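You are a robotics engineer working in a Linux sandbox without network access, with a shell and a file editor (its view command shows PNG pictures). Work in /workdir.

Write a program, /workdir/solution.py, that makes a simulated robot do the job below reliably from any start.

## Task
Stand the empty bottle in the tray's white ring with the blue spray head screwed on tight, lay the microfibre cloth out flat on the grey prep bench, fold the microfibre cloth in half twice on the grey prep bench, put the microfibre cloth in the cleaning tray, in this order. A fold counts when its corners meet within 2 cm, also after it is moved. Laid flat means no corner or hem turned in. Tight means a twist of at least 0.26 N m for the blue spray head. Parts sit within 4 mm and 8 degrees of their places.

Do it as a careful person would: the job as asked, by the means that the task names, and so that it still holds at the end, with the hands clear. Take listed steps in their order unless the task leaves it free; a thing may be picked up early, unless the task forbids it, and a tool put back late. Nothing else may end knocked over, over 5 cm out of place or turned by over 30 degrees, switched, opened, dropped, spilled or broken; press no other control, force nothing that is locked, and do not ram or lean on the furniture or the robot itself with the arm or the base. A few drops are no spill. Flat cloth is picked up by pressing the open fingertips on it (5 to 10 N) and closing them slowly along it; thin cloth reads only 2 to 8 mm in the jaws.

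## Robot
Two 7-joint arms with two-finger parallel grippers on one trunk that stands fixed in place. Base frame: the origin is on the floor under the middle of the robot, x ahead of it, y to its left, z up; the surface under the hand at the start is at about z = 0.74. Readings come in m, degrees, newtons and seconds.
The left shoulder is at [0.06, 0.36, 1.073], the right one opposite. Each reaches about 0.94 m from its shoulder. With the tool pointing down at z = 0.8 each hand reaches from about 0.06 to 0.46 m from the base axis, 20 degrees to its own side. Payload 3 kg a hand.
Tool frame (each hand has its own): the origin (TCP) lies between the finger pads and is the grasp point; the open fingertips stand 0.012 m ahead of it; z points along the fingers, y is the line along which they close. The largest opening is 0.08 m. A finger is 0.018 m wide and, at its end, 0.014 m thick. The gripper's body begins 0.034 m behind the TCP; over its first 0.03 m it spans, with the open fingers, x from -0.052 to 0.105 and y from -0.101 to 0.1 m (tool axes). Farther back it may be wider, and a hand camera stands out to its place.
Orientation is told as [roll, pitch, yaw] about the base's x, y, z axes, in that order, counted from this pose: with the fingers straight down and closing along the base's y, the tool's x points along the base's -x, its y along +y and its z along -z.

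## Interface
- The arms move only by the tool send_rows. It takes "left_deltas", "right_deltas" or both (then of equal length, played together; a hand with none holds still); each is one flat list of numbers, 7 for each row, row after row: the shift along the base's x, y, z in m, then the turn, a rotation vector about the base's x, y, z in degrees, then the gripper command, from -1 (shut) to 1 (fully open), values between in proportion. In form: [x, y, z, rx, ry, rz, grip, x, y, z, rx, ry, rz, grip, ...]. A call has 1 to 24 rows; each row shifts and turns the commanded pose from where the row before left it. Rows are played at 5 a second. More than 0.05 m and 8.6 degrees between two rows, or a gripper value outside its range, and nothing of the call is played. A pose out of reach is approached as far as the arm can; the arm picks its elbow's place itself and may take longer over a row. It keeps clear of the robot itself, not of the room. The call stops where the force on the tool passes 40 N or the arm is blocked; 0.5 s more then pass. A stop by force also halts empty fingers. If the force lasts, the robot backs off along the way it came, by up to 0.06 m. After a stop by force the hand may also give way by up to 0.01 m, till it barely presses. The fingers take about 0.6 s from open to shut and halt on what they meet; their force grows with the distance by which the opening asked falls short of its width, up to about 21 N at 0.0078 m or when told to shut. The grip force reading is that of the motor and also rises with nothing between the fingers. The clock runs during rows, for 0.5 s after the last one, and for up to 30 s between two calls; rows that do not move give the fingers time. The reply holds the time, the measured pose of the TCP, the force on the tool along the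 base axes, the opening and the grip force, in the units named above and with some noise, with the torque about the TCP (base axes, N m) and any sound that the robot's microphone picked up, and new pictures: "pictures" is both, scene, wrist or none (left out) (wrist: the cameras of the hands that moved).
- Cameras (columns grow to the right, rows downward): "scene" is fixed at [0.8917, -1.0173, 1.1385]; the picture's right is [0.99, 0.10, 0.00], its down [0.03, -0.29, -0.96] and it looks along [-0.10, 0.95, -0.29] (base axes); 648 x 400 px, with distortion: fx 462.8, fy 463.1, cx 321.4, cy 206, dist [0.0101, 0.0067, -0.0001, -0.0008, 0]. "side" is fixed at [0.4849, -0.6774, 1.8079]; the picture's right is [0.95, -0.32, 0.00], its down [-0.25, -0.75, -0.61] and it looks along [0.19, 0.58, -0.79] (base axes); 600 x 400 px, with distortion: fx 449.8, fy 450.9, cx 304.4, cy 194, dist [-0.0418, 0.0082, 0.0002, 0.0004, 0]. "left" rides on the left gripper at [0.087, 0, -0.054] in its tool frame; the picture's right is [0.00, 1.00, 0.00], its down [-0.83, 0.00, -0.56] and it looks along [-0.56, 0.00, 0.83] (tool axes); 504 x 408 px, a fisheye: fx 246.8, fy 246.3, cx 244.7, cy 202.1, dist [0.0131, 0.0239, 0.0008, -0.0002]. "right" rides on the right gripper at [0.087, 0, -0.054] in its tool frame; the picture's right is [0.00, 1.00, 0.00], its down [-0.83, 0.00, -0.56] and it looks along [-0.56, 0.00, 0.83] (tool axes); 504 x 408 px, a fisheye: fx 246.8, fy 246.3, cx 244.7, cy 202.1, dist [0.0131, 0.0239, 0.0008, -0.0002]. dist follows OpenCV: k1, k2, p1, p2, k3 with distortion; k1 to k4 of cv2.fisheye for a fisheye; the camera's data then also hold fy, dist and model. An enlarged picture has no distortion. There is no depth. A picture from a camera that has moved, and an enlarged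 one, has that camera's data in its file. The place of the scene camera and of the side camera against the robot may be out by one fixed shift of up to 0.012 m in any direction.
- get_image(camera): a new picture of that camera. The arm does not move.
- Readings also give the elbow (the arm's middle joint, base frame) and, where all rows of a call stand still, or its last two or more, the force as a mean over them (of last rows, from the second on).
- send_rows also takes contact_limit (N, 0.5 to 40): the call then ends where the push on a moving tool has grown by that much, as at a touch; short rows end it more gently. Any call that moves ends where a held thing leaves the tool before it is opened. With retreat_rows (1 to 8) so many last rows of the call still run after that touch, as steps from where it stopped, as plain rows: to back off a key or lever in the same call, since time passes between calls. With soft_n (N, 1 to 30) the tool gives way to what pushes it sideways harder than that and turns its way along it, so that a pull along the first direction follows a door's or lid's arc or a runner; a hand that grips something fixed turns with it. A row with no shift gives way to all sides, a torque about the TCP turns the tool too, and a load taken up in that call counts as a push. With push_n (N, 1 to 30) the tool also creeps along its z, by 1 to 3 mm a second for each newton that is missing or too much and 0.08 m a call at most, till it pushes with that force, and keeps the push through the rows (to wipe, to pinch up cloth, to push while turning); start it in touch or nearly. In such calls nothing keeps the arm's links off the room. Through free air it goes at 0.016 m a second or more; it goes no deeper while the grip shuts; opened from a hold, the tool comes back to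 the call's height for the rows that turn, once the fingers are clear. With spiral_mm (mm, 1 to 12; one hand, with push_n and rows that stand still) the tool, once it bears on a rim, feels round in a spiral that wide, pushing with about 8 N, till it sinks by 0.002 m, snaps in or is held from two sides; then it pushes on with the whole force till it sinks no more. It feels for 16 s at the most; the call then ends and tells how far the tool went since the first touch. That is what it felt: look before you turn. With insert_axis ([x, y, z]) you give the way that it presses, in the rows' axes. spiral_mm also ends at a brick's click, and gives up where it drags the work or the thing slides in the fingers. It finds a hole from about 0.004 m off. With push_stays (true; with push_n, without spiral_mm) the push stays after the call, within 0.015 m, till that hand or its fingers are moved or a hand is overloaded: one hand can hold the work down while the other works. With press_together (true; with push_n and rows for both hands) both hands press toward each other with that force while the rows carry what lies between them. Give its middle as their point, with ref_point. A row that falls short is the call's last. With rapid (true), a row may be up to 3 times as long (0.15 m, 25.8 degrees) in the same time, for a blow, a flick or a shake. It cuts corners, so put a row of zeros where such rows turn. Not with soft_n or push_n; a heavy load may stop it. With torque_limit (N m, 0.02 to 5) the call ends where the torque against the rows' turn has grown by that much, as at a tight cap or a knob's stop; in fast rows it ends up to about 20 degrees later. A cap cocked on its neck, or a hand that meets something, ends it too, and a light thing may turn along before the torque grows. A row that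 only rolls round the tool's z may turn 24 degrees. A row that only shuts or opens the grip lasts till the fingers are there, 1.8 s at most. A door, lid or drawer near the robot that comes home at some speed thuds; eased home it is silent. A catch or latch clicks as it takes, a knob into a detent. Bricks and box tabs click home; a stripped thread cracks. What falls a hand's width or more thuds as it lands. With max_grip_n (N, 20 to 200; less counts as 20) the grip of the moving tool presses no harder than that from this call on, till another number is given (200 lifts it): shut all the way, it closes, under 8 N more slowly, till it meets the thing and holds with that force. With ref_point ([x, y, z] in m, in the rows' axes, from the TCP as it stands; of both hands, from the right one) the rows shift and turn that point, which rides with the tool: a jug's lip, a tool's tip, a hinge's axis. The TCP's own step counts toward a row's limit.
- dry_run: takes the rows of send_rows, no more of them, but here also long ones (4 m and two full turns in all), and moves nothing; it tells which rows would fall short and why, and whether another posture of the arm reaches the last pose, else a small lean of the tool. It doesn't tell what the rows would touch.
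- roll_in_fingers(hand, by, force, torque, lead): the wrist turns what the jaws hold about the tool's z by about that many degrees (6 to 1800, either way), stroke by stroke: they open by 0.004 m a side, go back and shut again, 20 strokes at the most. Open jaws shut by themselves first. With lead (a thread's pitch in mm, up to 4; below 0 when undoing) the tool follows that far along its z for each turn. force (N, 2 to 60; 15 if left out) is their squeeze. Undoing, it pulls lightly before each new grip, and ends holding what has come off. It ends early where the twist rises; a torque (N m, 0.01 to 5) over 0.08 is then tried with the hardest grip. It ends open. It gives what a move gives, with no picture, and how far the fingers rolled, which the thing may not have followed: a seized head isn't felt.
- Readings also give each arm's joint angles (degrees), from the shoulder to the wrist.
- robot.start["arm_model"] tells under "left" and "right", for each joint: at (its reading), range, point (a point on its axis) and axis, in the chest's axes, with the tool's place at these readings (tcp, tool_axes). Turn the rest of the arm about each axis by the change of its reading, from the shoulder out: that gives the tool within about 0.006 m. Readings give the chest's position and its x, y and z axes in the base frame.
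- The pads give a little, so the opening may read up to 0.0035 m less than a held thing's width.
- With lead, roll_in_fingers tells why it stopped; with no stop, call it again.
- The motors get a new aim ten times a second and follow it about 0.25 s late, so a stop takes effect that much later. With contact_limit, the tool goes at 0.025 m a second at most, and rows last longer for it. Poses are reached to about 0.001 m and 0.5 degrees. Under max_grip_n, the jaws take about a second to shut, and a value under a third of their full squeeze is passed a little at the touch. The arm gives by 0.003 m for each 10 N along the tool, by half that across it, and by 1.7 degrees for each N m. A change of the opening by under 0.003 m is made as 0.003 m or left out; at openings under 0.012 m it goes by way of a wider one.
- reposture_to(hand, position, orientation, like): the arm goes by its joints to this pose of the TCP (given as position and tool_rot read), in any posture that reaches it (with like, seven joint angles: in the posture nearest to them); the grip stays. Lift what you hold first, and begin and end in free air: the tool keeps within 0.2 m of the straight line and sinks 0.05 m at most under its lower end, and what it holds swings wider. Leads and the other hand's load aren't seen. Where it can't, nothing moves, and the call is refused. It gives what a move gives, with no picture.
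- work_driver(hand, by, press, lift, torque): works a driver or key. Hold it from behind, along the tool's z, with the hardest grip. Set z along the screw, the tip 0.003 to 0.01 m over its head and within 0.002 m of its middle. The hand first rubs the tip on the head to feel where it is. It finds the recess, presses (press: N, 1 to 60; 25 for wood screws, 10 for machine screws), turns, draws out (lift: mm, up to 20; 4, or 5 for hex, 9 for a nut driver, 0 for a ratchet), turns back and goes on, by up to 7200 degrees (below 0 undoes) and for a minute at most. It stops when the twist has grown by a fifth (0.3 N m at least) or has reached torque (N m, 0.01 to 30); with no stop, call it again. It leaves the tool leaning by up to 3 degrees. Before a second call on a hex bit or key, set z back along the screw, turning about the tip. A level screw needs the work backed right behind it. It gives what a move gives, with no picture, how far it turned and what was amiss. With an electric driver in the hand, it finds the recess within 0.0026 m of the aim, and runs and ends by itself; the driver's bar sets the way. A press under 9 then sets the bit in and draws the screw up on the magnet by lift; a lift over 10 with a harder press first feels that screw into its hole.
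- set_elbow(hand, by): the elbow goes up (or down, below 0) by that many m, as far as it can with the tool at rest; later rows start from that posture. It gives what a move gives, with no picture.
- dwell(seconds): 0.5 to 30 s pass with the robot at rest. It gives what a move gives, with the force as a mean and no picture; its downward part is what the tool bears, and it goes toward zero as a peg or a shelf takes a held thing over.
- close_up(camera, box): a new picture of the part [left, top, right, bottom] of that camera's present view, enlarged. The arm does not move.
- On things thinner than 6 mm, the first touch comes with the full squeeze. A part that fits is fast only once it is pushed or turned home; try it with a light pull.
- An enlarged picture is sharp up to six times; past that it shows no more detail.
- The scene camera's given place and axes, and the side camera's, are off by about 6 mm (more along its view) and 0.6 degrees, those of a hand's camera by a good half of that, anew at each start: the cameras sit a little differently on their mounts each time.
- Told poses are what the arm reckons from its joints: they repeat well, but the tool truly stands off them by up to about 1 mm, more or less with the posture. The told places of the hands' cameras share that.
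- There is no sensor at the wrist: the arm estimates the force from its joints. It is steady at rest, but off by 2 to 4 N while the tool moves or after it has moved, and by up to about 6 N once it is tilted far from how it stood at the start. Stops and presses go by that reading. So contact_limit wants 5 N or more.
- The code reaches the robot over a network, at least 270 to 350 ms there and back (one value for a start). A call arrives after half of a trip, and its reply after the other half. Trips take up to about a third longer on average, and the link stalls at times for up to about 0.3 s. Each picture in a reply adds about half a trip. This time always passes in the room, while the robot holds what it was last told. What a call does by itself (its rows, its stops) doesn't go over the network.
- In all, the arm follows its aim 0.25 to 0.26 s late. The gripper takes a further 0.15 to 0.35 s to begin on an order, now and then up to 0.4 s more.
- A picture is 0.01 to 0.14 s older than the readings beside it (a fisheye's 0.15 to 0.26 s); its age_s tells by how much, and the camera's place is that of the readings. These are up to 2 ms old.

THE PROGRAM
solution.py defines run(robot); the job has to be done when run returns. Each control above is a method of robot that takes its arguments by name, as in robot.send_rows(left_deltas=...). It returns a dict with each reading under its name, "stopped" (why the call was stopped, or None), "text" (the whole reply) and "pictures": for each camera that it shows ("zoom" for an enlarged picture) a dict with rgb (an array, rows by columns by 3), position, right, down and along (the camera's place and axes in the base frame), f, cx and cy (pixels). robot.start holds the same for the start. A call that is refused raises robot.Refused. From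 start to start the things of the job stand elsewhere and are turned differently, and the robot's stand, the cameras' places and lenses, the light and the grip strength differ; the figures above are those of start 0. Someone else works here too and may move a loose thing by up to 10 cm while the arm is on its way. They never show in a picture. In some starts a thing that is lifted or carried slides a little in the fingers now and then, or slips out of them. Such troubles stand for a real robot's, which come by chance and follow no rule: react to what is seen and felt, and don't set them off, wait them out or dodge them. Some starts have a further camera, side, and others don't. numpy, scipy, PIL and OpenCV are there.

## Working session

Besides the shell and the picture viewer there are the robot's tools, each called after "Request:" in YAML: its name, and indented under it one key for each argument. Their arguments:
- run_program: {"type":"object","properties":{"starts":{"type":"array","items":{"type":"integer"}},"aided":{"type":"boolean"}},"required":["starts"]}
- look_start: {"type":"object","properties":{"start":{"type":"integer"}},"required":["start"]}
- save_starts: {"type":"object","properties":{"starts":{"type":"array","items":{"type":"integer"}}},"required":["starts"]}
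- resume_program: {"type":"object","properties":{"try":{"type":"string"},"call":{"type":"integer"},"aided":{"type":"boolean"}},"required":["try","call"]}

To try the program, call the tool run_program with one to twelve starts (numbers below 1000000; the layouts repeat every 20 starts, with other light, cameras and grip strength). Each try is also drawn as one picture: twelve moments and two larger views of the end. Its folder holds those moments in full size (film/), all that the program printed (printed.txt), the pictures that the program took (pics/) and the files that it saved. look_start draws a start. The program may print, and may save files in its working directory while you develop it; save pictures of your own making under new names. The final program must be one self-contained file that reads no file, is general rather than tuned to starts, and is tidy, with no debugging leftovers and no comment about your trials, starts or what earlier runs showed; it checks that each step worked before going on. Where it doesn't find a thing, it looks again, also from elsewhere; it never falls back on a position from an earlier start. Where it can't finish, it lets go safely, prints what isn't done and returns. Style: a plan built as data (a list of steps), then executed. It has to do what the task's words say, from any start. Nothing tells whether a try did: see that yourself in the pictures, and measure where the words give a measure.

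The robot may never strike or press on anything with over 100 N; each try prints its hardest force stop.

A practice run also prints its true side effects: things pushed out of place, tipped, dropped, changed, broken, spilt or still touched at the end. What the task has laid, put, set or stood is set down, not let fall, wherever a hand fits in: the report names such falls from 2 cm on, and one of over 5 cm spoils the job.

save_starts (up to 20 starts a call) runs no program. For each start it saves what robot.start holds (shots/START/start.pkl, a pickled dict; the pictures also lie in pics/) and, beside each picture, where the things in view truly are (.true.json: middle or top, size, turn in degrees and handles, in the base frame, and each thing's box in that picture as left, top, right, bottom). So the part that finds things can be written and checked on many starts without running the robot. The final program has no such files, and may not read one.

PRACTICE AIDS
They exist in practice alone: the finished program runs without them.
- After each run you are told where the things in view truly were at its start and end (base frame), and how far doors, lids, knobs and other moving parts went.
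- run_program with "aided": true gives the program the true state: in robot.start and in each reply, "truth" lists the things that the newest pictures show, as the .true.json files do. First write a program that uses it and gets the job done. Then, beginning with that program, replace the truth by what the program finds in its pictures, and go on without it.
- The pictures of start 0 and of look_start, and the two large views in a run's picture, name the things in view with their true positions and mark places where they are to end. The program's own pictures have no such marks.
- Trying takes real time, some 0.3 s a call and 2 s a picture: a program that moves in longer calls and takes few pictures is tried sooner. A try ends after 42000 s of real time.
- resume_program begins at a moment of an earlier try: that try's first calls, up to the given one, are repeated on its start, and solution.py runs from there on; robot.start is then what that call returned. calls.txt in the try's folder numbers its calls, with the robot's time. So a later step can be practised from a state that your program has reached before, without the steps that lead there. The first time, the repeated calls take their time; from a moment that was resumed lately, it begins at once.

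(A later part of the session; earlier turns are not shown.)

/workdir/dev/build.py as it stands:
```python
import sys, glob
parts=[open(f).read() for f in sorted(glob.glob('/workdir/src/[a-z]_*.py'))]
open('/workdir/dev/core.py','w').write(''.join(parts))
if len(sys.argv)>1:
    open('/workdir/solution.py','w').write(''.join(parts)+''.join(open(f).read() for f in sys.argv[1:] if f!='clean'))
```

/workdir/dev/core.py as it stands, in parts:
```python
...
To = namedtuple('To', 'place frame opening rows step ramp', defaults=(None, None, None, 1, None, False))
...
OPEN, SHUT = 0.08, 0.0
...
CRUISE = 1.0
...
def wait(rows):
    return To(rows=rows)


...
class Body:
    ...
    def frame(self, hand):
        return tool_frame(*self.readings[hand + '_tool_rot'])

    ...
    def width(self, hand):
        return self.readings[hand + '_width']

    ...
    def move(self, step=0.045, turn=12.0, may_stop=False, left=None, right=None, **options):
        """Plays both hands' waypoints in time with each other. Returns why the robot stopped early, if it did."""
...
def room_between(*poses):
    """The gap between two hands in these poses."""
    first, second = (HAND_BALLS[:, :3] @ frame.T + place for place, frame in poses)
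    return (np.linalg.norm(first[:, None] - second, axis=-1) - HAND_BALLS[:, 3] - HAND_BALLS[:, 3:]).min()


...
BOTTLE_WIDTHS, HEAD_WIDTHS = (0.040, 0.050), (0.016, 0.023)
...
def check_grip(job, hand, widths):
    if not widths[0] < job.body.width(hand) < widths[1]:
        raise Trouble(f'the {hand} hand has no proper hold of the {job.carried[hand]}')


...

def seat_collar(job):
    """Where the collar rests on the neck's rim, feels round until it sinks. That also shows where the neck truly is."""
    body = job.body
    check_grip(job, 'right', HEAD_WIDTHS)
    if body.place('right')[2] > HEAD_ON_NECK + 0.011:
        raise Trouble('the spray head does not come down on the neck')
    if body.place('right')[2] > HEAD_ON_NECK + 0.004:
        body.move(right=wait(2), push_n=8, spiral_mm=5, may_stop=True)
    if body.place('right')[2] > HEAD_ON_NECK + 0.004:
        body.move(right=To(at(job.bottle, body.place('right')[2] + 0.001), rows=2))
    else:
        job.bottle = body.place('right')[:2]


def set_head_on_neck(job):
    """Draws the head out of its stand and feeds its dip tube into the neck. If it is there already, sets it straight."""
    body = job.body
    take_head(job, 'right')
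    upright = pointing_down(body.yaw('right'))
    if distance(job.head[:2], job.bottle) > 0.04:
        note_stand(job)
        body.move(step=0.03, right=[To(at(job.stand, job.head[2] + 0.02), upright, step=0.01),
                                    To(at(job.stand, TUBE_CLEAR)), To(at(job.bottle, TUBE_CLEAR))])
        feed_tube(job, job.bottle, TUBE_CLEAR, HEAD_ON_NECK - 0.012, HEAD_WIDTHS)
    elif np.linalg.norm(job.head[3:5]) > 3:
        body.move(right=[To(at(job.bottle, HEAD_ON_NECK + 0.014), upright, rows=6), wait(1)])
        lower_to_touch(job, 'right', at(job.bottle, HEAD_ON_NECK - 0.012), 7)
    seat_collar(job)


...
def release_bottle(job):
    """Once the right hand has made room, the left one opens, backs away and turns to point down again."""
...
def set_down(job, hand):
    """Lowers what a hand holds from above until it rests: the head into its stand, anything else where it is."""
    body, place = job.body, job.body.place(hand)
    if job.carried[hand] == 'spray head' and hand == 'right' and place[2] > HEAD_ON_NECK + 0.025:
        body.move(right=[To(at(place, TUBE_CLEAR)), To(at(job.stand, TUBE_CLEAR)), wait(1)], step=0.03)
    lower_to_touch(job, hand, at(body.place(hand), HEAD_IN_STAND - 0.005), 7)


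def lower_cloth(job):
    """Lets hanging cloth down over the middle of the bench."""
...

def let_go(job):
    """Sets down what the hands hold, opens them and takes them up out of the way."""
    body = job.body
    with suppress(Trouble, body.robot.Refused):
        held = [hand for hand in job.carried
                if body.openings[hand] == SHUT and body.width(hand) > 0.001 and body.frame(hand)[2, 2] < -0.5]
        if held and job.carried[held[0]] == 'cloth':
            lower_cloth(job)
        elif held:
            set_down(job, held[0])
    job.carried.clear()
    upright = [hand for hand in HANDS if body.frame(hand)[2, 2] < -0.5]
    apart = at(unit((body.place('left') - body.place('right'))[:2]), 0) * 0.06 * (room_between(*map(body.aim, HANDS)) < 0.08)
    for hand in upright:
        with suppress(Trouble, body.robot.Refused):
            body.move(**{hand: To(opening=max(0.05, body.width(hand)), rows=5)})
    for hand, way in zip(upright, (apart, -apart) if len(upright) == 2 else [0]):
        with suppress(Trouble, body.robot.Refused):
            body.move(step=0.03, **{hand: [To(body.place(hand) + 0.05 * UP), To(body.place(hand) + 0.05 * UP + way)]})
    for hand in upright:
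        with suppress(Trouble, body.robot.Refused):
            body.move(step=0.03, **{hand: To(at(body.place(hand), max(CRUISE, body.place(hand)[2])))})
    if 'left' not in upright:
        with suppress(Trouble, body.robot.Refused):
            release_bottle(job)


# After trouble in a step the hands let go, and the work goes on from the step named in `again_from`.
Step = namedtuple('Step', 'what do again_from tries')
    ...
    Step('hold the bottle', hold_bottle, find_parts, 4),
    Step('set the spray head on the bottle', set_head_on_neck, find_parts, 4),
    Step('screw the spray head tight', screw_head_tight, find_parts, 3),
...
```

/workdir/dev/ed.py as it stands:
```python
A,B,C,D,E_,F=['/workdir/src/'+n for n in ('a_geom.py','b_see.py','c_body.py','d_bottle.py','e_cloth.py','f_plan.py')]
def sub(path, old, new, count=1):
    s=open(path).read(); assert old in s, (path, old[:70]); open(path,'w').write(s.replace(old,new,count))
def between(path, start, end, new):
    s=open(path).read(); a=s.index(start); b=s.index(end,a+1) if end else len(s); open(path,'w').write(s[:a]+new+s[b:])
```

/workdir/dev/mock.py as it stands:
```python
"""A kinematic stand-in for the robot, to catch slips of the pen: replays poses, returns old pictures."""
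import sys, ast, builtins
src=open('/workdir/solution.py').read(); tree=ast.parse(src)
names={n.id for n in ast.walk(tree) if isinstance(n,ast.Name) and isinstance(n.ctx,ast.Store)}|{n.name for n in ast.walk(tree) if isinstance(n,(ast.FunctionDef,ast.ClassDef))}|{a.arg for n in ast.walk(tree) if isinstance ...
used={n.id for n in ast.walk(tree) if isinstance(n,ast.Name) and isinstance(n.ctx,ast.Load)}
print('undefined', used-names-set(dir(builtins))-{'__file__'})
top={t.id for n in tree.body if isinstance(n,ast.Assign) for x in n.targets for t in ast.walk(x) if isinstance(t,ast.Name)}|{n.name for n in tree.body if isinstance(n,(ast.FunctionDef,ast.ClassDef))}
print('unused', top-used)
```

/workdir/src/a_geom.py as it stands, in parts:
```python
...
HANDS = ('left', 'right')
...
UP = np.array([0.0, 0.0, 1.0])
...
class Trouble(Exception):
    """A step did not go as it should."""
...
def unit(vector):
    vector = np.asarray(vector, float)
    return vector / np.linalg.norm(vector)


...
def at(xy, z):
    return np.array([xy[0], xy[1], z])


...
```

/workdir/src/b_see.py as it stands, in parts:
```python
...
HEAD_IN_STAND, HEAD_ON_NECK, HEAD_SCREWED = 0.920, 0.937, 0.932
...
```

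Request:
run_program:
  starts: [120,122,127,130,142,164,183,184]
  aided: true

```text
start 120: the program ran to its end; ended at 133 s after 69 calls; force stops 0; side effects: none; picture: runs/049_start120/film.png
truly, at the start (base frame, m): empty spray bottle middle [0.653, -0.015, 0.822], turned -89.0 degrees; blue spray head middle [0.617, -0.112, 0.844], turned -78.0 degrees; microfibre cloth middle [0.479, -0.193, 0.761], its own corners [[0.436, -0.087, 0.747], [0.457, -0.23, 0.742], [0.437, -0.179, 0.804], [0.558, -0.093, 0.742]], 30% lying open; grey prep bench top [0.715, 0.15, 0.74], turned -90.0 degrees; kit tray top [0.493, 0.46, 0.744], turned -90.0 degrees; new spray trigger middle [0.613, -0.093, 0.902], turned to -0.0 degrees (shut 0.0, open 22.0); steel stand middle [0.618, -0.118, 0.816], turned -78.0 degrees
truly, at the end (base frame, m): empty spray bottle middle [0.652, -0.015, 0.822], turned -91.0 degrees; blue spray head middle [0.658, -0.014, 0.856], turned -166.0 degrees; microfibre cloth middle [0.479, -0.193, 0.761], its own corners [[0.436, -0.087, 0.747], [0.457, -0.23, 0.742], [0.437, -0.179, 0.804], [0.558, -0.093, 0.742]], 30% lying open; grey prep bench top [0.715, 0.15, 0.74], turned -90.0 degrees; kit tray top [0.493, 0.46, 0.744], turned -90.0 degrees; new spray trigger middle [0.677, -0.009, 0.914], turned to -0.0 degrees (shut 0.0, open 22.0); steel stand middle [0.618, -0.118, 0.816], turned -78.0 degrees; cleaning tray middle [0.525, 0.46, 0.753], turned -90.0 degrees
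truly, parts that move: new spray trigger turns from 0 (shut) to 22 (open) degrees: -0 at the start, -0 to -0 on the way, -0 at the end
tight 133.1

start 122: the program ran to its end; ended at 143 s after 71 calls; force stops 0; side effects: none; picture: runs/049_start122/film.png
truly, at the start (base frame, m): empty spray bottle middle [0.721, 0.084, 0.822], turned -57.0 degrees; blue spray head middle [0.739, -0.025, 0.844], turned -77.0 degrees; microfibre cloth middle [0.529, -0.143, 0.761], its own corners [[0.486, -0.037, 0.747], [0.507, -0.18, 0.742], [0.487, -0.129, 0.804], [0.608, -0.043, 0.742]], 30% lying open; grey prep bench top [0.765, 0.2, 0.74], turned -90.0 degrees; kit tray top [0.543, 0.51, 0.744], turned -90.0 degrees; new spray trigger middle [0.734, -0.007, 0.902], turned to -0.0 degrees (shut 0.0, open 22.0); steel stand middle [0.74, -0.031, 0.816], turned -77.0 degrees
truly, at the end (base frame, m): empty spray bottle middle [0.641, 0.085, 0.822], turned -55.0 degrees; blue spray head middle [0.647, 0.086, 0.856], turned -168.0 degrees; microfibre cloth middle [0.529, -0.143, 0.761], its own corners [[0.486, -0.037, 0.747], [0.507, -0.18, 0.742], [0.487, -0.129, 0.804], [0.608, -0.043, 0.742]], 30% lying open; grey prep bench top [0.765, 0.2, 0.74], turned -90.0 degrees; kit tray top [0.543, 0.51, 0.744], turned -90.0 degrees; new spray trigger middle [0.666, 0.09, 0.914], turned to -0.0 degrees (shut 0.0, open 22.0); steel stand middle [0.74, -0.031, 0.816], turned -77.0 degrees; cleaning tray middle [0.575, 0.51, 0.753], turned -90.0 degrees
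truly, parts that move: new spray trigger turns from 0 (shut) to 22 (open) degrees: -0 at the start, -0 to -0 on the way, -0 at the end
tight 142.8

start 127: the program ran to its end; ended at 142 s after 70 calls; force stops 0; side effects: none; picture: runs/049_start127/film.png
truly, at the start (base frame, m): empty spray bottle middle [0.643, 0.117, 0.822], turned -70.0 degrees; blue spray head middle [0.67, 0.006, 0.844], turned -58.0 degrees; microfibre cloth middle [0.479, -0.093, 0.761], its own corners [[0.436, 0.013, 0.747], [0.457, -0.13, 0.742], [0.437, -0.079, 0.804], [0.558, 0.007, 0.742]], 30% lying open; grey prep bench top [0.715, 0.25, 0.74], turned -90.0 degrees; kit tray top [0.493, 0.56, 0.744], turned -90.0 degrees; new spray trigger middle [0.66, 0.022, 0.902], turned to -0.0 degrees (shut 0.0, open 22.0); steel stand middle [0.673, 0.001, 0.816], turned -58.0 degrees
truly, at the end (base frame, m): empty spray bottle middle [0.612, 0.122, 0.822], turned -62.0 degrees; blue spray head middle [0.617, 0.125, 0.856], turned -142.0 degrees; microfibre cloth middle [0.479, -0.093, 0.761], its own corners [[0.436, 0.013, 0.747], [0.457, -0.13, 0.742], [0.437, -0.079, 0.804], [0.558, 0.007, 0.742]], 30% lying open; grey prep bench top [0.715, 0.25, 0.74], turned -90.0 degrees; kit tray top [0.493, 0.56, 0.744], turned -90.0 degrees; new spray trigger middle [0.632, 0.137, 0.914], turned to -0.0 degrees (shut 0.0, open 22.0); steel stand middle [0.673, 0.001, 0.816], turned -58.0 degrees; cleaning tray middle [0.525, 0.56, 0.753], turned -90.0 degrees
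truly, parts that move: new spray trigger turns from 0 (shut) to 22 (open) degrees: -0 at the start, -0 to -0 on the way, -0 at the end
tight 141.6

start 130: the program ran to its end; ended at 133 s after 67 calls; force stops 0; side effects: none; picture: runs/049_start130/film.png
truly, at the start (base frame, m): empty spray bottle middle [0.639, -0.02, 0.822], turned -97.0 degrees; blue spray head middle [0.578, -0.148, 0.844], turned -74.0 degrees; microfibre cloth middle [0.429, -0.243, 0.761], its own corners [[0.386, -0.137, 0.747], [0.407, -0.28, 0.742], [0.387, -0.229, 0.804], [0.508, -0.143, 0.742]], 30% lying open; grey prep bench top [0.665, 0.1, 0.74], turned -90.0 degrees; kit tray top [0.443, 0.41, 0.744], turned -90.0 degrees; new spray trigger middle [0.573, -0.129, 0.902], turned to -0.0 degrees (shut 0.0, open 22.0); steel stand middle [0.58, -0.154, 0.816], turned -74.0 degrees
truly, at the end (base frame, m): empty spray bottle middle [0.639, -0.019, 0.822], turned -91.0 degrees; blue spray head middle [0.645, -0.016, 0.856], turned -158.0 degrees; microfibre cloth middle [0.429, -0.243, 0.761], its own corners [[0.386, -0.137, 0.747], [0.407, -0.28, 0.742], [0.387, -0.229, 0.804], [0.508, -0.143, 0.742]], 30% lying open; grey prep bench top [0.665, 0.1, 0.74], turned -90.0 degrees; kit tray top [0.443, 0.41, 0.744], turned -90.0 degrees; new spray trigger middle [0.662, -0.009, 0.914], turned to -0.0 degrees (shut 0.0, open 22.0); steel stand middle [0.58, -0.154, 0.816], turned -74.0 degrees; cleaning tray middle [0.475, 0.41, 0.753], turned -90.0 degrees
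truly, parts that move: new spray trigger turns from 0 (shut) to 22 (open) degrees: -0 at the start, -0 to -0 on the way, -0 at the end
tight 132.9

start 142: the program ran to its end; ended at 386 s after 224 calls; force stops 0; side effects: none; picture: runs/049_start142/film.png
truly, at the start (base frame, m): empty spray bottle middle [0.721, 0.084, 0.822], turned -57.0 degrees; blue spray head middle [0.739, -0.025, 0.844], turned -77.0 degrees; microfibre cloth middle [0.529, -0.143, 0.761], its own corners [[0.486, -0.037, 0.747], [0.507, -0.18, 0.742], [0.487, -0.129, 0.804], [0.608, -0.043, 0.742]], 30% lying open; grey prep bench top [0.765, 0.2, 0.74], turned -90.0 degrees; kit tray top [0.543, 0.51, 0.744], turned -90.0 degrees; new spray trigger middle [0.734, -0.007, 0.902], turned to -0.0 degrees (shut 0.0, open 22.0); steel stand middle [0.74, -0.031, 0.816], turned -77.0 degrees
truly, at the end (base frame, m): empty spray bottle middle [0.641, 0.084, 0.822], turned -54.0 degrees; blue spray head middle [0.674, 0.406, 0.761], turned -3.0 degrees; microfibre cloth middle [0.529, -0.143, 0.761], its own corners [[0.486, -0.037, 0.747], [0.507, -0.18, 0.742], [0.487, -0.129, 0.804], [0.608, -0.043, 0.742]], 30% lying open; grey prep bench top [0.765, 0.2, 0.74], turned -90.0 degrees; kit tray top [0.543, 0.51, 0.744], turned -90.0 degrees; new spray trigger middle [0.652, 0.35, 0.753], turned to -0.0 degrees (shut 0.0, open 22.0); cleaning tray middle [0.575, 0.51, 0.753], turned -90.0 degrees; steel stand middle [0.74, -0.031, 0.816], turned -77.0 degrees
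truly, parts that move: new spray trigger turns from 0 (shut) to 22 (open) degrees: -0 at the start, -0 to -0 on the way, -0 at the end
Could not set the spray head on the bottle: stopped in row 6 (right hand): the held thing left the tool; the commanded pose is now the measured one
Could not set the spray head on the bottle: stopped in row 7 (right hand): the held thing left the tool; the commanded pose is now the measured one
Could not set the spray head on the bottle: stopped in row 12 (right hand): the held thing left the tool; the commanded pose is now the measured one
Could not find the bottle and the spray head: a pose is out of reach
Could not find the bottle and the spray head: a pose is out of reach
Could not find the bottle and the spray head: a pose is out of reach
Could not find the bottle and the spray head: a pose is out of reach
Not done: find the bottle and the spray head; hold the bottle; set the spray head on the bottle; screw the spray head tight; find the bottle again; stand the bottle in the ring; lay the cloth out flat; fold the cloth in half; fold the cloth in half again; put the cloth in the tray; take the hands clear

start 164: the program ran to its end; ended at 132 s after 69 calls; force stops 0; side effects: none; picture: runs/049_start164/film.png
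truly, at the start (base frame, m): empty spray bottle middle [0.633, 0.015, 0.822], turned -91.0 degrees; blue spray head middle [0.632, -0.105, 0.844], turned -104.0 degrees; microfibre cloth middle [0.429, -0.193, 0.761], its own corners [[0.386, -0.087, 0.747], [0.407, -0.23, 0.742], [0.387, -0.179, 0.804], [0.508, -0.093, 0.742]], 30% lying open; grey prep bench top [0.665, 0.15, 0.74], turned -90.0 degrees; kit tray top [0.443, 0.46, 0.744], turned -90.0 degrees; new spray trigger middle [0.637, -0.086, 0.902], turned to -0.0 degrees (shut 0.0, open 22.0); steel stand middle [0.631, -0.11, 0.816], turned -104.0 degrees; cleaning tray middle [0.475, 0.46, 0.753], turned -90.0 degrees
truly, at the end (base frame, m): empty spray bottle middle [0.634, 0.015, 0.822], turned -91.0 degrees; blue spray head middle [0.639, 0.014, 0.856], turned 165.0 degrees; microfibre cloth middle [0.429, -0.193, 0.761], its own corners [[0.386, -0.087, 0.747], [0.407, -0.23, 0.742], [0.387, -0.179, 0.804], [0.508, -0.093, 0.742]], 30% lying open; grey prep bench top [0.665, 0.15, 0.74], turned -90.0 degrees; kit tray top [0.443, 0.46, 0.744], turned -90.0 degrees; new spray trigger middle [0.658, 0.009, 0.914], turned to -0.0 degrees (shut 0.0, open 22.0); steel stand middle [0.631, -0.11, 0.816], turned -104.0 degrees; cleaning tray middle [0.475, 0.46, 0.753], turned -90.0 degrees
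truly, parts that move: new spray trigger turns from 0 (shut) to 22 (open) degrees: -0 at the start, -0 to -0 on the way, -0 at the end
tight 131.7

start 183: the program ran to its end; ended at 146 s after 74 calls; force stops 0; side effects: none; picture: runs/049_start183/film.png
truly, at the start (base frame, m): empty spray bottle middle [0.663, 0.08, 0.822], turned -126.0 degrees; blue spray head middle [0.656, -0.028, 0.844], turned -110.0 degrees; microfibre cloth middle [0.479, -0.143, 0.761], its own corners [[0.436, -0.037, 0.747], [0.457, -0.18, 0.742], [0.437, -0.129, 0.804], [0.558, -0.043, 0.742]], 30% lying open; grey prep bench top [0.715, 0.2, 0.74], turned -90.0 degrees; kit tray top [0.493, 0.51, 0.744], turned -90.0 degrees; new spray trigger middle [0.662, -0.01, 0.902], turned to -0.0 degrees (shut 0.0, open 22.0); steel stand middle [0.654, -0.033, 0.816], turned -110.0 degrees; cleaning tray middle [0.525, 0.51, 0.753], turned -90.0 degrees
truly, at the end (base frame, m): empty spray bottle middle [0.644, 0.08, 0.822], turned -127.0 degrees; blue spray head middle [0.65, 0.077, 0.856], turned 159.0 degrees; microfibre cloth middle [0.479, -0.143, 0.761], its own corners [[0.436, -0.037, 0.747], [0.457, -0.18, 0.742], [0.437, -0.129, 0.804], [0.558, -0.043, 0.742]], 30% lying open; kit tray top [0.493, 0.51, 0.744], turned -90.0 degrees; new spray trigger middle [0.668, 0.071, 0.914], turned to -0.0 degrees (shut 0.0, open 22.0); steel stand middle [0.654, -0.033, 0.816], turned -110.0 degrees; cleaning tray middle [0.525, 0.51, 0.753], turned -90.0 degrees
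truly, parts that move: new spray trigger turns from 0 (shut) to 22 (open) degrees: -0 at the start, -0 to -0 on the way, -0 at the end
tight 145.5

start 184: the program ran to its end; ended at 202 s after 107 calls; force stops 0; side effects: none; picture: runs/049_start184/film.png
truly, at the start (base frame, m): empty spray bottle middle [0.633, 0.015, 0.822], turned -91.0 degrees; blue spray head middle [0.632, -0.105, 0.844], turned -104.0 degrees; microfibre cloth middle [0.429, -0.193, 0.761], its own corners [[0.386, -0.087, 0.747], [0.407, -0.23, 0.742], [0.387, -0.179, 0.804], [0.508, -0.093, 0.742]], 30% lying open; grey prep bench top [0.665, 0.15, 0.74], turned -90.0 degrees; kit tray top [0.443, 0.46, 0.744], turned -90.0 degrees; new spray trigger middle [0.637, -0.086, 0.902], turned to -0.0 degrees (shut 0.0, open 22.0); steel stand middle [0.631, -0.11, 0.816], turned -104.0 degrees; cleaning tray middle [0.475, 0.46, 0.753], turned -90.0 degrees
truly, at the end (base frame, m): empty spray bottle middle [0.633, 0.015, 0.822], turned -91.0 degrees; blue spray head middle [0.639, 0.013, 0.856], turned 161.0 degrees; microfibre cloth middle [0.429, -0.193, 0.761], its own corners [[0.386, -0.087, 0.747], [0.407, -0.23, 0.742], [0.387, -0.179, 0.804], [0.508, -0.093, 0.742]], 30% lying open; grey prep bench top [0.665, 0.15, 0.74], turned -90.0 degrees; kit tray top [0.443, 0.46, 0.744], turned -90.0 degrees; new spray trigger middle [0.657, 0.007, 0.914], turned to -0.0 degrees (shut 0.0, open 22.0); steel stand middle [0.631, -0.11, 0.816], turned -104.0 degrees; cleaning tray middle [0.475, 0.46, 0.753], turned -90.0 degrees
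truly, parts that move: new spray trigger turns from 0 (shut) to 22 (open) degrees: -0 at the start, -0 to -0 on the way, -0 at the end
Could not set the spray head on the bottle: stopped in row 6 (right hand): the held thing left the tool; the commanded pose is now the measured one
tight 201.7
```

```bash
cd /workdir; grep -h 'seat_collar' runs/049*/log.txt | sed 's/L([^)]*) y[-0-9]* w[0-9.]* //; s/T[-0-9.]*\/[-0-9.]* //' | cut -c1-330; python - <<'E'
import glob,re
for f in sorted(glob.glob('runs/049*/log.txt')):
    L=open(f).read().split('\n'); out=[]
    for l in L:
        m=re.match(r'(\d+) (\S+) L.* R\((\S+) (\S+) (\S+)\) y(\S+) w(\S+) .* b\((\S+) (\S+) (\S+)\) y(\S+) t(\S+) h\((\S+) (\S+) (\S+)\) y(\S+) t(\S+)',l)
        if not m: continue
        if m[2]=='feed_tube/lower_to_touch' and int(m[5])<1000 or 'seat_collar' in m[2]: out.append('seat %s d(%d %d)'%(m[5],int(m[3])-int(m[8]),int(m[4])-int(m[9])))
        if m[2].endswith('turn_head'): out.append('T%s'%(int(m[15])+76)+('!' if 'torque' in l else ''))
        if m[2].endswith('half_a_turn_back'): out.append('r%s/%s'%(int(m[15])+76,m[17]))
    print(f[5:17],' '.join(out))
E
grep -B3 -A2 'left the tool' runs/049_start142/log.txt | grep -v 'PIC\|!!' | sed 's/L([^)]*) y[-0-9]* w[0-9.]* //; s/T[-0-9.]*\/[-0-9.]* //' | cut -c1-150
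```

```text
88 set_head_on_neck/seat_collar R(653 -11 937) y102 w19.1 b(653 -14 822) y-90 t1 h(652 -7 861) y-78 t1 the right tool went since the first touch: [-0.0004, 0.0046, -0.0076] stopped in row 2 (right hand): it sank and bears again, or is held from two sides; the commanded pose is now the measured one
96 set_head_on_neck/seat_collar R(644 86 937) y103 w19.1 b(642 84 822) y-54 t1 h(641 91 861) y-77 t1 the right tool went since the first touch: [0.0048, 0.0028, -0.0076] stopped in row 2 (right hand): it sank and bears again, or is held from two sides; the commanded pose is now the measured one
96 set_head_on_neck/seat_collar R(613 121 938) y122 w19.0 b(613 118 822) y-68 t1 h(610 124 861) y-58 t1 the right tool went since the first touch: [-0.0006, 0.0047, -0.0077] stopped in row 2 (right hand): it sank and bears again, or is held from two sides; the commanded pose is now the measured one
87 set_head_on_neck/seat_collar R(639 -21 938) y105 w18.9 b(639 -20 822) y-94 t1 h(638 -15 861) y-74 t1 the right tool went since the first touch: [-0.0016, -0.0018, -0.0076] stopped in row 2 (right hand): it sank and bears again, or is held from two sides; the commanded pose is now the measured one
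86 set_head_on_neck/seat_collar R(636 16 939) y75 w19.0 b(634 15 822) y-90 t1 h(636 21 861) y-104 t1 the right tool went since the first touch: [0.0018, 0.0026, -0.0077] stopped in row 2 (right hand): it sank and bears again, or is held from two sides; the commanded pose is now the measured one
89 set_head_on_neck/seat_collar R(645 82 937) y69 w19.0 b(645 81 822) y-126 t1 h(647 87 861) y-110 t1 the right tool went since the first touch: [0.0009, 0.003, -0.0074] stopped in row 2 (right hand): it sank and bears again, or is held from two sides; the commanded pose is now the measured one
155 set_head_on_neck/seat_collar R(634 15 938) y72 w19.1 b(633 15 822) y-90 t1 h(635 21 861) y-108 t1 the right tool went since the first touch: [0.002, 0.0028, -0.0079] stopped in row 2 (right hand): it sank and bears again, or is held from two sides; the commanded pose is now the measured one
049_start120 seat 945 d(0 -1) seat 937 d(0 3) T936 r936/1 T934 r934/1 T932!
049_start122 seat 945 d(-2 -2) seat 937 d(2 2) T936 r936/1 T934 r934/1 T932!
049_start127 seat 945 d(0 -2) seat 938 d(0 3) T936 r936/1 T934 r934/1 T932!
049_start130 seat 945 d(1 0) seat 938 d(0 -1) T936 r936/1 T934 r934/1 T932!
049_start142 
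049_start164 seat 946 d(0 -2) seat 939 d(2 1) T936 r936/1 T934 r934/0 T932!
049_start183 seat 945 d(-1 -2) seat 937 d(0 1) T936 r936/0 T934 r934/0 T932 r932/0 T932!
049_start184 seat 946 d(-1 -3) seat 938 d(1 0) T936 r936/1 T934 r934/0 T932!
   > see_head [739.3 -30.6 919.5] [  0.    0.  102.9]
72 set_head_on_neck/take_head R(738 -30 920) y103 w49.9 b(642 84 822) y-55 t0 h(739 -25 844) y-77 t0
74 take_head/grip R(738 -30 920) y103 w18.6 b(642 84 822) y-55 t0 h(738 -26 844) y-77 t0
76 set_head_on_neck R(738 -31 1027) y103 w0.0 b(642 84 822) y-55 t0 h(738 -24 844) y-77 t0 stopped in row 6 (right hand): the held thing left the tool
79 let_go R(738 -31 1028) y103 w50.6 b(642 84 822) y-55 t0 h(738 -24 844) y-77 t0
80 let_go R(738 -31 1078) y103 w50.6 b(642 84 822) y-55 t0 h(738 -24 844) y-77 t0
--
   > see_head [738.2 -29.1 919.8] [-2.000e-01  1.000e-01  1.033e+02]
137 set_head_on_neck/take_head R(739 -29 920) y103 w49.9 b(642 84 822) y-54 t0 h(738 -24 844) y-77 t0
139 take_head/grip R(739 -29 920) y103 w18.9 b(642 84 822) y-54 t0 h(738 -24 844) y-77 t0
142 set_head_on_neck R(738 -30 1036) y103 w0.0 b(642 84 822) y-54 t0 h(739 -24 844) y-77 t0 stopped in row 7 (right hand): the held thing left the too
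144 let_go R(738 -30 1035) y103 w49.6 b(642 84 822) y-54 t0 h(739 -24 844) y-77 t0
145 let_go R(738 -30 1086) y103 w49.6 b(642 84 822) y-54 t0 h(739 -24 844) y-77 t0
--
   > see_head [740.1 -29.3 919.7] [-4.000e-01  1.000e-01  1.034e+02]
208 set_head_on_neck/take_head R(740 -31 920) y103 w49.6 b(641 84 822) y-54 t0 h(739 -24 844) y-77 t0
210 take_head/grip R(740 -31 920) y103 w18.9 b(641 84 822) y-54 t0 h(738 -24 844) y-77 t0
213 set_head_on_neck R(670 48 1083) y103 w0.0 b(641 84 822) y-54 t0 h(740 95 852) y51 t94 heard: thud stopped in row 12 (right hand): the held thing l
216 let_go R(669 48 1083) y103 w50.6 b(641 84 822) y-54 t0 h(740 95 852) y51 t95
217 let_go R(669 48 1133) y103 w50.6 b(641 84 822) y-54 t0 h(740 95 852) y51 t95
```

```bash
cd /workdir && python - <<'E'
import sys; sys.path.insert(0,'dev')
from ed import *
between(D,'def seat_collar(','def set_head_on_neck','''def seat_collar(job):
    """Where the collar rests on the neck's rim, feels round until it sinks. The neck's place is corrected by that."""
    body = job.body
    check_grip(job, 'right', HEAD_WIDTHS)
    if body.place('right')[2] > HEAD_ON_NECK + 0.011:
        raise Trouble('the spray head does not come down on the neck')
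    if body.place('right')[2] > HEAD_ON_NECK + 0.004:
        body.move(right=wait(2), push_n=8, spiral_mm=5, may_stop=True)
        place = body.place('right')
        if place[2] < HEAD_ON_NECK + 0.004:
            job.bottle = (job.bottle + place[:2]) / 2
        body.move(right=To(at(job.bottle, place[2] + 0.001), rows=2))


''')
between(F,'def let_go(job):','# After trouble in a step','''def let_go(job):
    """Sets down what the hands hold, opens them and takes them up out of the way, as far as each of these works."""
    body, regardless = job.body, suppress(Trouble, job.body.robot.Refused)
    upright = [hand for hand in HANDS if body.frame(hand)[2, 2] < -0.5]
    holding = [hand for hand in upright if hand in job.carried and body.openings[hand] == SHUT and body.width(hand) > 0.001]
    with regardless:
        if holding and job.carried[holding[0]] == 'cloth':
            lower_cloth(job)
        elif holding:
            set_down(job, holding[0])
    job.carried.clear()
    crowded = len(upright) == 2 and room_between(*map(body.aim, HANDS)) < 0.08
    apart = at(unit((body.place('left') - body.place('right'))[:2]), 0) * 0.06 * crowded
    paths = {}
    for hand in upright:
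        lifted = body.place(hand) + 0.05 * UP
        aside = lifted + (apart if hand == 'left' else -apart)
        paths[hand] = (To(opening=max(0.05, body.width(hand)), rows=5), [To(lifted), To(aside)],
                       To(at(aside, max(CRUISE, aside[2]))))
    for stage, hand in product(range(3), upright):
        with regardless:
            body.move(step=0.03, **{hand: paths[hand][stage]})
    if 'left' not in upright:
        with regardless:
            release_bottle(job)


''')
sub(F,"set_head_on_neck, find_parts, 4)","set_head_on_neck, find_parts, 6)")
E
cat > dev/v.py <<'E'

_CAP, _CYCLES = 820, 2
def _variant(n): return ()
E
python dev/build.py && for i in 0 1 2 3; do python dev/fake.py $i 2>&1 | tail -2 | cut -c1-200; done; python dev/build.py dev/hook.py dev/v.py dev/x3.py && python dev/mock.py
```

```text
                   ~~~~~^^^^
TypeError: 'NoneType' object is not subscriptable
                   ~~~~~^^^^
TypeError: 'NoneType' object is not subscriptable
                   ~~~~~^^^^
TypeError: 'NoneType' object is not subscriptable
                   ~~~~~^^^^
TypeError: 'NoneType' object is not subscriptable
undefined set()
unused {'_S'}
```

```bash
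cd /workdir && cat dev/fake.py && python dev/fake.py 0 2>&1 | tail -30
```

```text
"""Kinematic stand-in with drawn pictures: runs the cloth part of solution.py to catch slips of the pen."""
import sys, pickle, traceback, os, numpy as np, cv2, importlib.util
os.makedirs('/tmp/fake_start%s' % sys.argv[1], exist_ok=True); os.chdir('/tmp/fake_start%s' % sys.argv[1]); open('log.txt', 'w')
spec = importlib.util.spec_from_file_location('sol', '/workdir/solution.py'); S = importlib.util.module_from_spec(spec); spec.loader.exec_module(S)
from scipy.spatial.transform import Rotation as Rot
st = pickle.load(open('/workdir/shots/0/start.pkl', 'rb'))
x0, by = [(0.22, 0.25), (0.37, 0.1), (0.27, 0.15), (0.32, 0.2)][int(sys.argv[1]) % 4]
TR = np.array([x0 + .205, by + .31]); RING = TR + [.108, .04]
def rect(x, y, d, b): return np.array([[x, y - b / 2], [x + d, y - b / 2], [x + d, y + b / 2], [x, y + b / 2]])
class R:
    class Refused(Exception): pass
    def __init__(s):
        s.start = st; s.r = {k: v for k, v in st.items() if k != 'pictures'}; s.r['stopped'] = None; s.r['text'] = ''
        s.p = {h: np.array(st[h + '_position']) for h in S.HANDS}; s.f = {h: S.tool_frame(*st[h + '_tool_rot']) for h in S.HANDS}
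        s.poly = np.array([[x0 + .05, by - .36], [x0 + .2, by - .33], [x0 + .21, by - .24], [x0 + .07, by - .2]])
    def reply(s):
        for h in S.HANDS:
            s.r[h + '_position'] = s.p[h].tolist(); s.r[h + '_tool_rot'] = Rot.from_matrix(s.f[h] @ np.diag([-1., 1, -1])).as_euler('xyz', degrees=True).tolist()
            s.r[h + '_elbow'] = np.array([*S.SHOULDER[h], 1.4])
        s.r['truth'] = [dict(name='microfibre cloth', own_corners=[[*c, .745] for c in s.poly[:4]], lies_open=1, top_z=.75)]
        return dict(s.r)
    def send_rows(s, left_deltas=None, right_deltas=None, **o):
        for h, d in (('left', left_deltas), ('right', right_deltas)):
            for row in np.reshape(d or [], (-1, 7)):
                k = 3 if o.get('rapid') else 1; assert np.linalg.norm(row[:3]) <= .05 * k and np.linalg.norm(row[3:6]) <= 8.6 * k and abs(row[6]) <= 1, row
                s.p[h] = s.p[h] + row[:3]; s.f[h] = S.turned(row[3:6]) @ s.f[h]; s.r[h + '_width'] = max(.003, (row[6] + 1) * .04)
                assert s.p[h][2] > 0.75, s.p[h]
        s.r['time'] += len(left_deltas or right_deltas) / 35 + .9
        n = [f.name for f in traceback.extract_stack()]; l, r = s.p['left'][:2], s.p['right'][:2]
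        if n[-2] != 'move' and 'move' not in n: return s.reply()
        if 'travel' in n: pass
        elif 'trail_from_right_hand' in n: s.poly = r + np.array([[0, -.02], [.08, .17], [0.0, .385], [-.07, .2]])
        elif 'lay_doubled' in n: u = S.unit(l - r); v = -S.leftward(u); s.poly = np.array([r - .015 * u, r + .14 * u + .17 * v, (l + r) / 2 + .14 * v, l - .14 * u + .17 * v, l + .015 * u])
        elif 'lay_down' in n and 'release_cloth' in n: s.poly = rect(l[0] - .31, (l[1] + r[1]) / 2, .333, .254)
        elif 'fold_once' in n and 'release_cloth' in n: s.poly = rect(s.poly[1][0] - .17, s.poly[:, 1].mean(), .17, .254)
        elif 'lift_left_end' in n and s.p['left'][2] > .84 and np.ptp(s.poly[:, 1]) > .2: s.poly = rect(s.poly[0][0], s.poly[0][1] + .068, .17, .136)
        elif 'slide_beside_tray' in n: s.poly = rect(l[0] - .085, l[1] + .015, .17, .136)
        elif 'draw_into_tray' in n and 'release_cloth' in n: s.poly = rect(TR[0] - .107, TR[1], .175, .14)
        elif 'fetch_cloth' in n and 'release_cloth' in n: s.poly = rect(l[0] - .05, l[1] + .05, .1, .16)
        return s.reply()
    def set_elbow(s, **k): return s.reply()
    def pic(s, camera):
        d = dict(st['pictures'][camera])
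        if camera in S.HANDS:
            f = s.f[camera]; d['position'] = s.p[camera] + f @ S.CAMERA_ON_TOOL
            d['right'], d['down'], d['along'] = f @ [0, 1, 0], f @ S.unit([-.83, 0, -.56]), f @ S.unit([-.56, 0, .83])
        return d
    def draw(s, d, camera):
        p = S.Picture(camera, d); im = np.full(d['rgb'].shape, 150, np.uint8)
        def fill(poly, z, c):
            pts = np.concatenate([np.linspace(a, b, 20) for a, b in zip(poly, np.roll(poly, -1, 0))]); cv2.fillPoly(im, [(p.pixels(np.c_[pts, np.full(len(pts), z)]) * 16).clip(-1e6, 1e6).astype(np.int32)], c, cv2.LINE_AA, 4)
        fill(rect(TR[0] - .15, TR[1], .3, .22), .766, (20, 20, 20)); fill(s.poly, .743, (200, 150, 0)); fill(rect(RING[0] - .02, RING[1], .04, .02), .932, (30, 80, 200))
        d['rgb'] = im; return d
    def get_image(s, camera): return dict(s.reply(), pictures={camera: s.draw(s.pic(camera), camera)})
    def close_up(s, camera, box):
        d = s.pic(camera); p = S.Picture(camera, d); c = np.array([box[0] + box[2], box[1] + box[3]]) / 2; al = p.rays(c); ri = S.unit(np.cross(p.axes[1], al))
        d.update(along=al, right=ri, down=np.cross(al, ri), f=d['f'] * 500 / (box[2] - box[0]), cx=250, cy=250, model=None, dist=None, rgb=np.zeros((500, 500, 3), np.uint8)); d['fy'] = d['f']
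        return dict(s.reply(), pictures={'zoom': s.draw(d, camera)})
def ready(job):
    job.edge, job.tray, job.ring, job.stand = x0, S.Tray(TR, np.array([1., 0]), 1), RING, np.array([x0 + .34, by - .27]); job.body.shelf = x0 + .455
    job.body.posts.update(stand=S.Post(job.stand, .012, .892), bottle=S.Post(RING, .04, .945))
S.PLAN[:6] = [S.Step('ready', ready, ready, 1)]
r = R(); S.run(r); print('t', r.r['time'])
Traceback (most recent call last):
  File "/workdir/dev/fake.py", line 63, in <module>
    r = R(); S.run(r); print('t', r.r['time'])
             ~~~~~^^^
  File "/workdir/solution.py", line 2026, in run
    try: _run(robot)
         ~~~~^^^^^^^
  File "/workdir/solution.py", line 1905, in run
    step.do(job)
    ~~~~~~~^^^^^
  File "/workdir/solution.py", line 1969, in _do
    try: s.do(job)
         ~~~~^^^^^
  File "/workdir/solution.py", line 1223, in stand_in_ring
    take_head(job, 'left')
    ~~~~~~~~~^^^^^^^^^^^^^
  File "/workdir/solution.py", line 1042, in take_head
    body.travel(**{hand: grasp(0.05, middle_yaw(hand, job.head))._replace(opening=OPEN)})
                                     ~~~~~~~~~~^^^^^^^^^^^^^^^^
  File "/workdir/solution.py", line 751, in middle_yaw
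    return bearing(place[:2] - SHOULDER[hand]) + (45 if hand == 'right' else -45)
                   ~~~~~^^^^
TypeError: 'NoneType' object is not subscriptable
```

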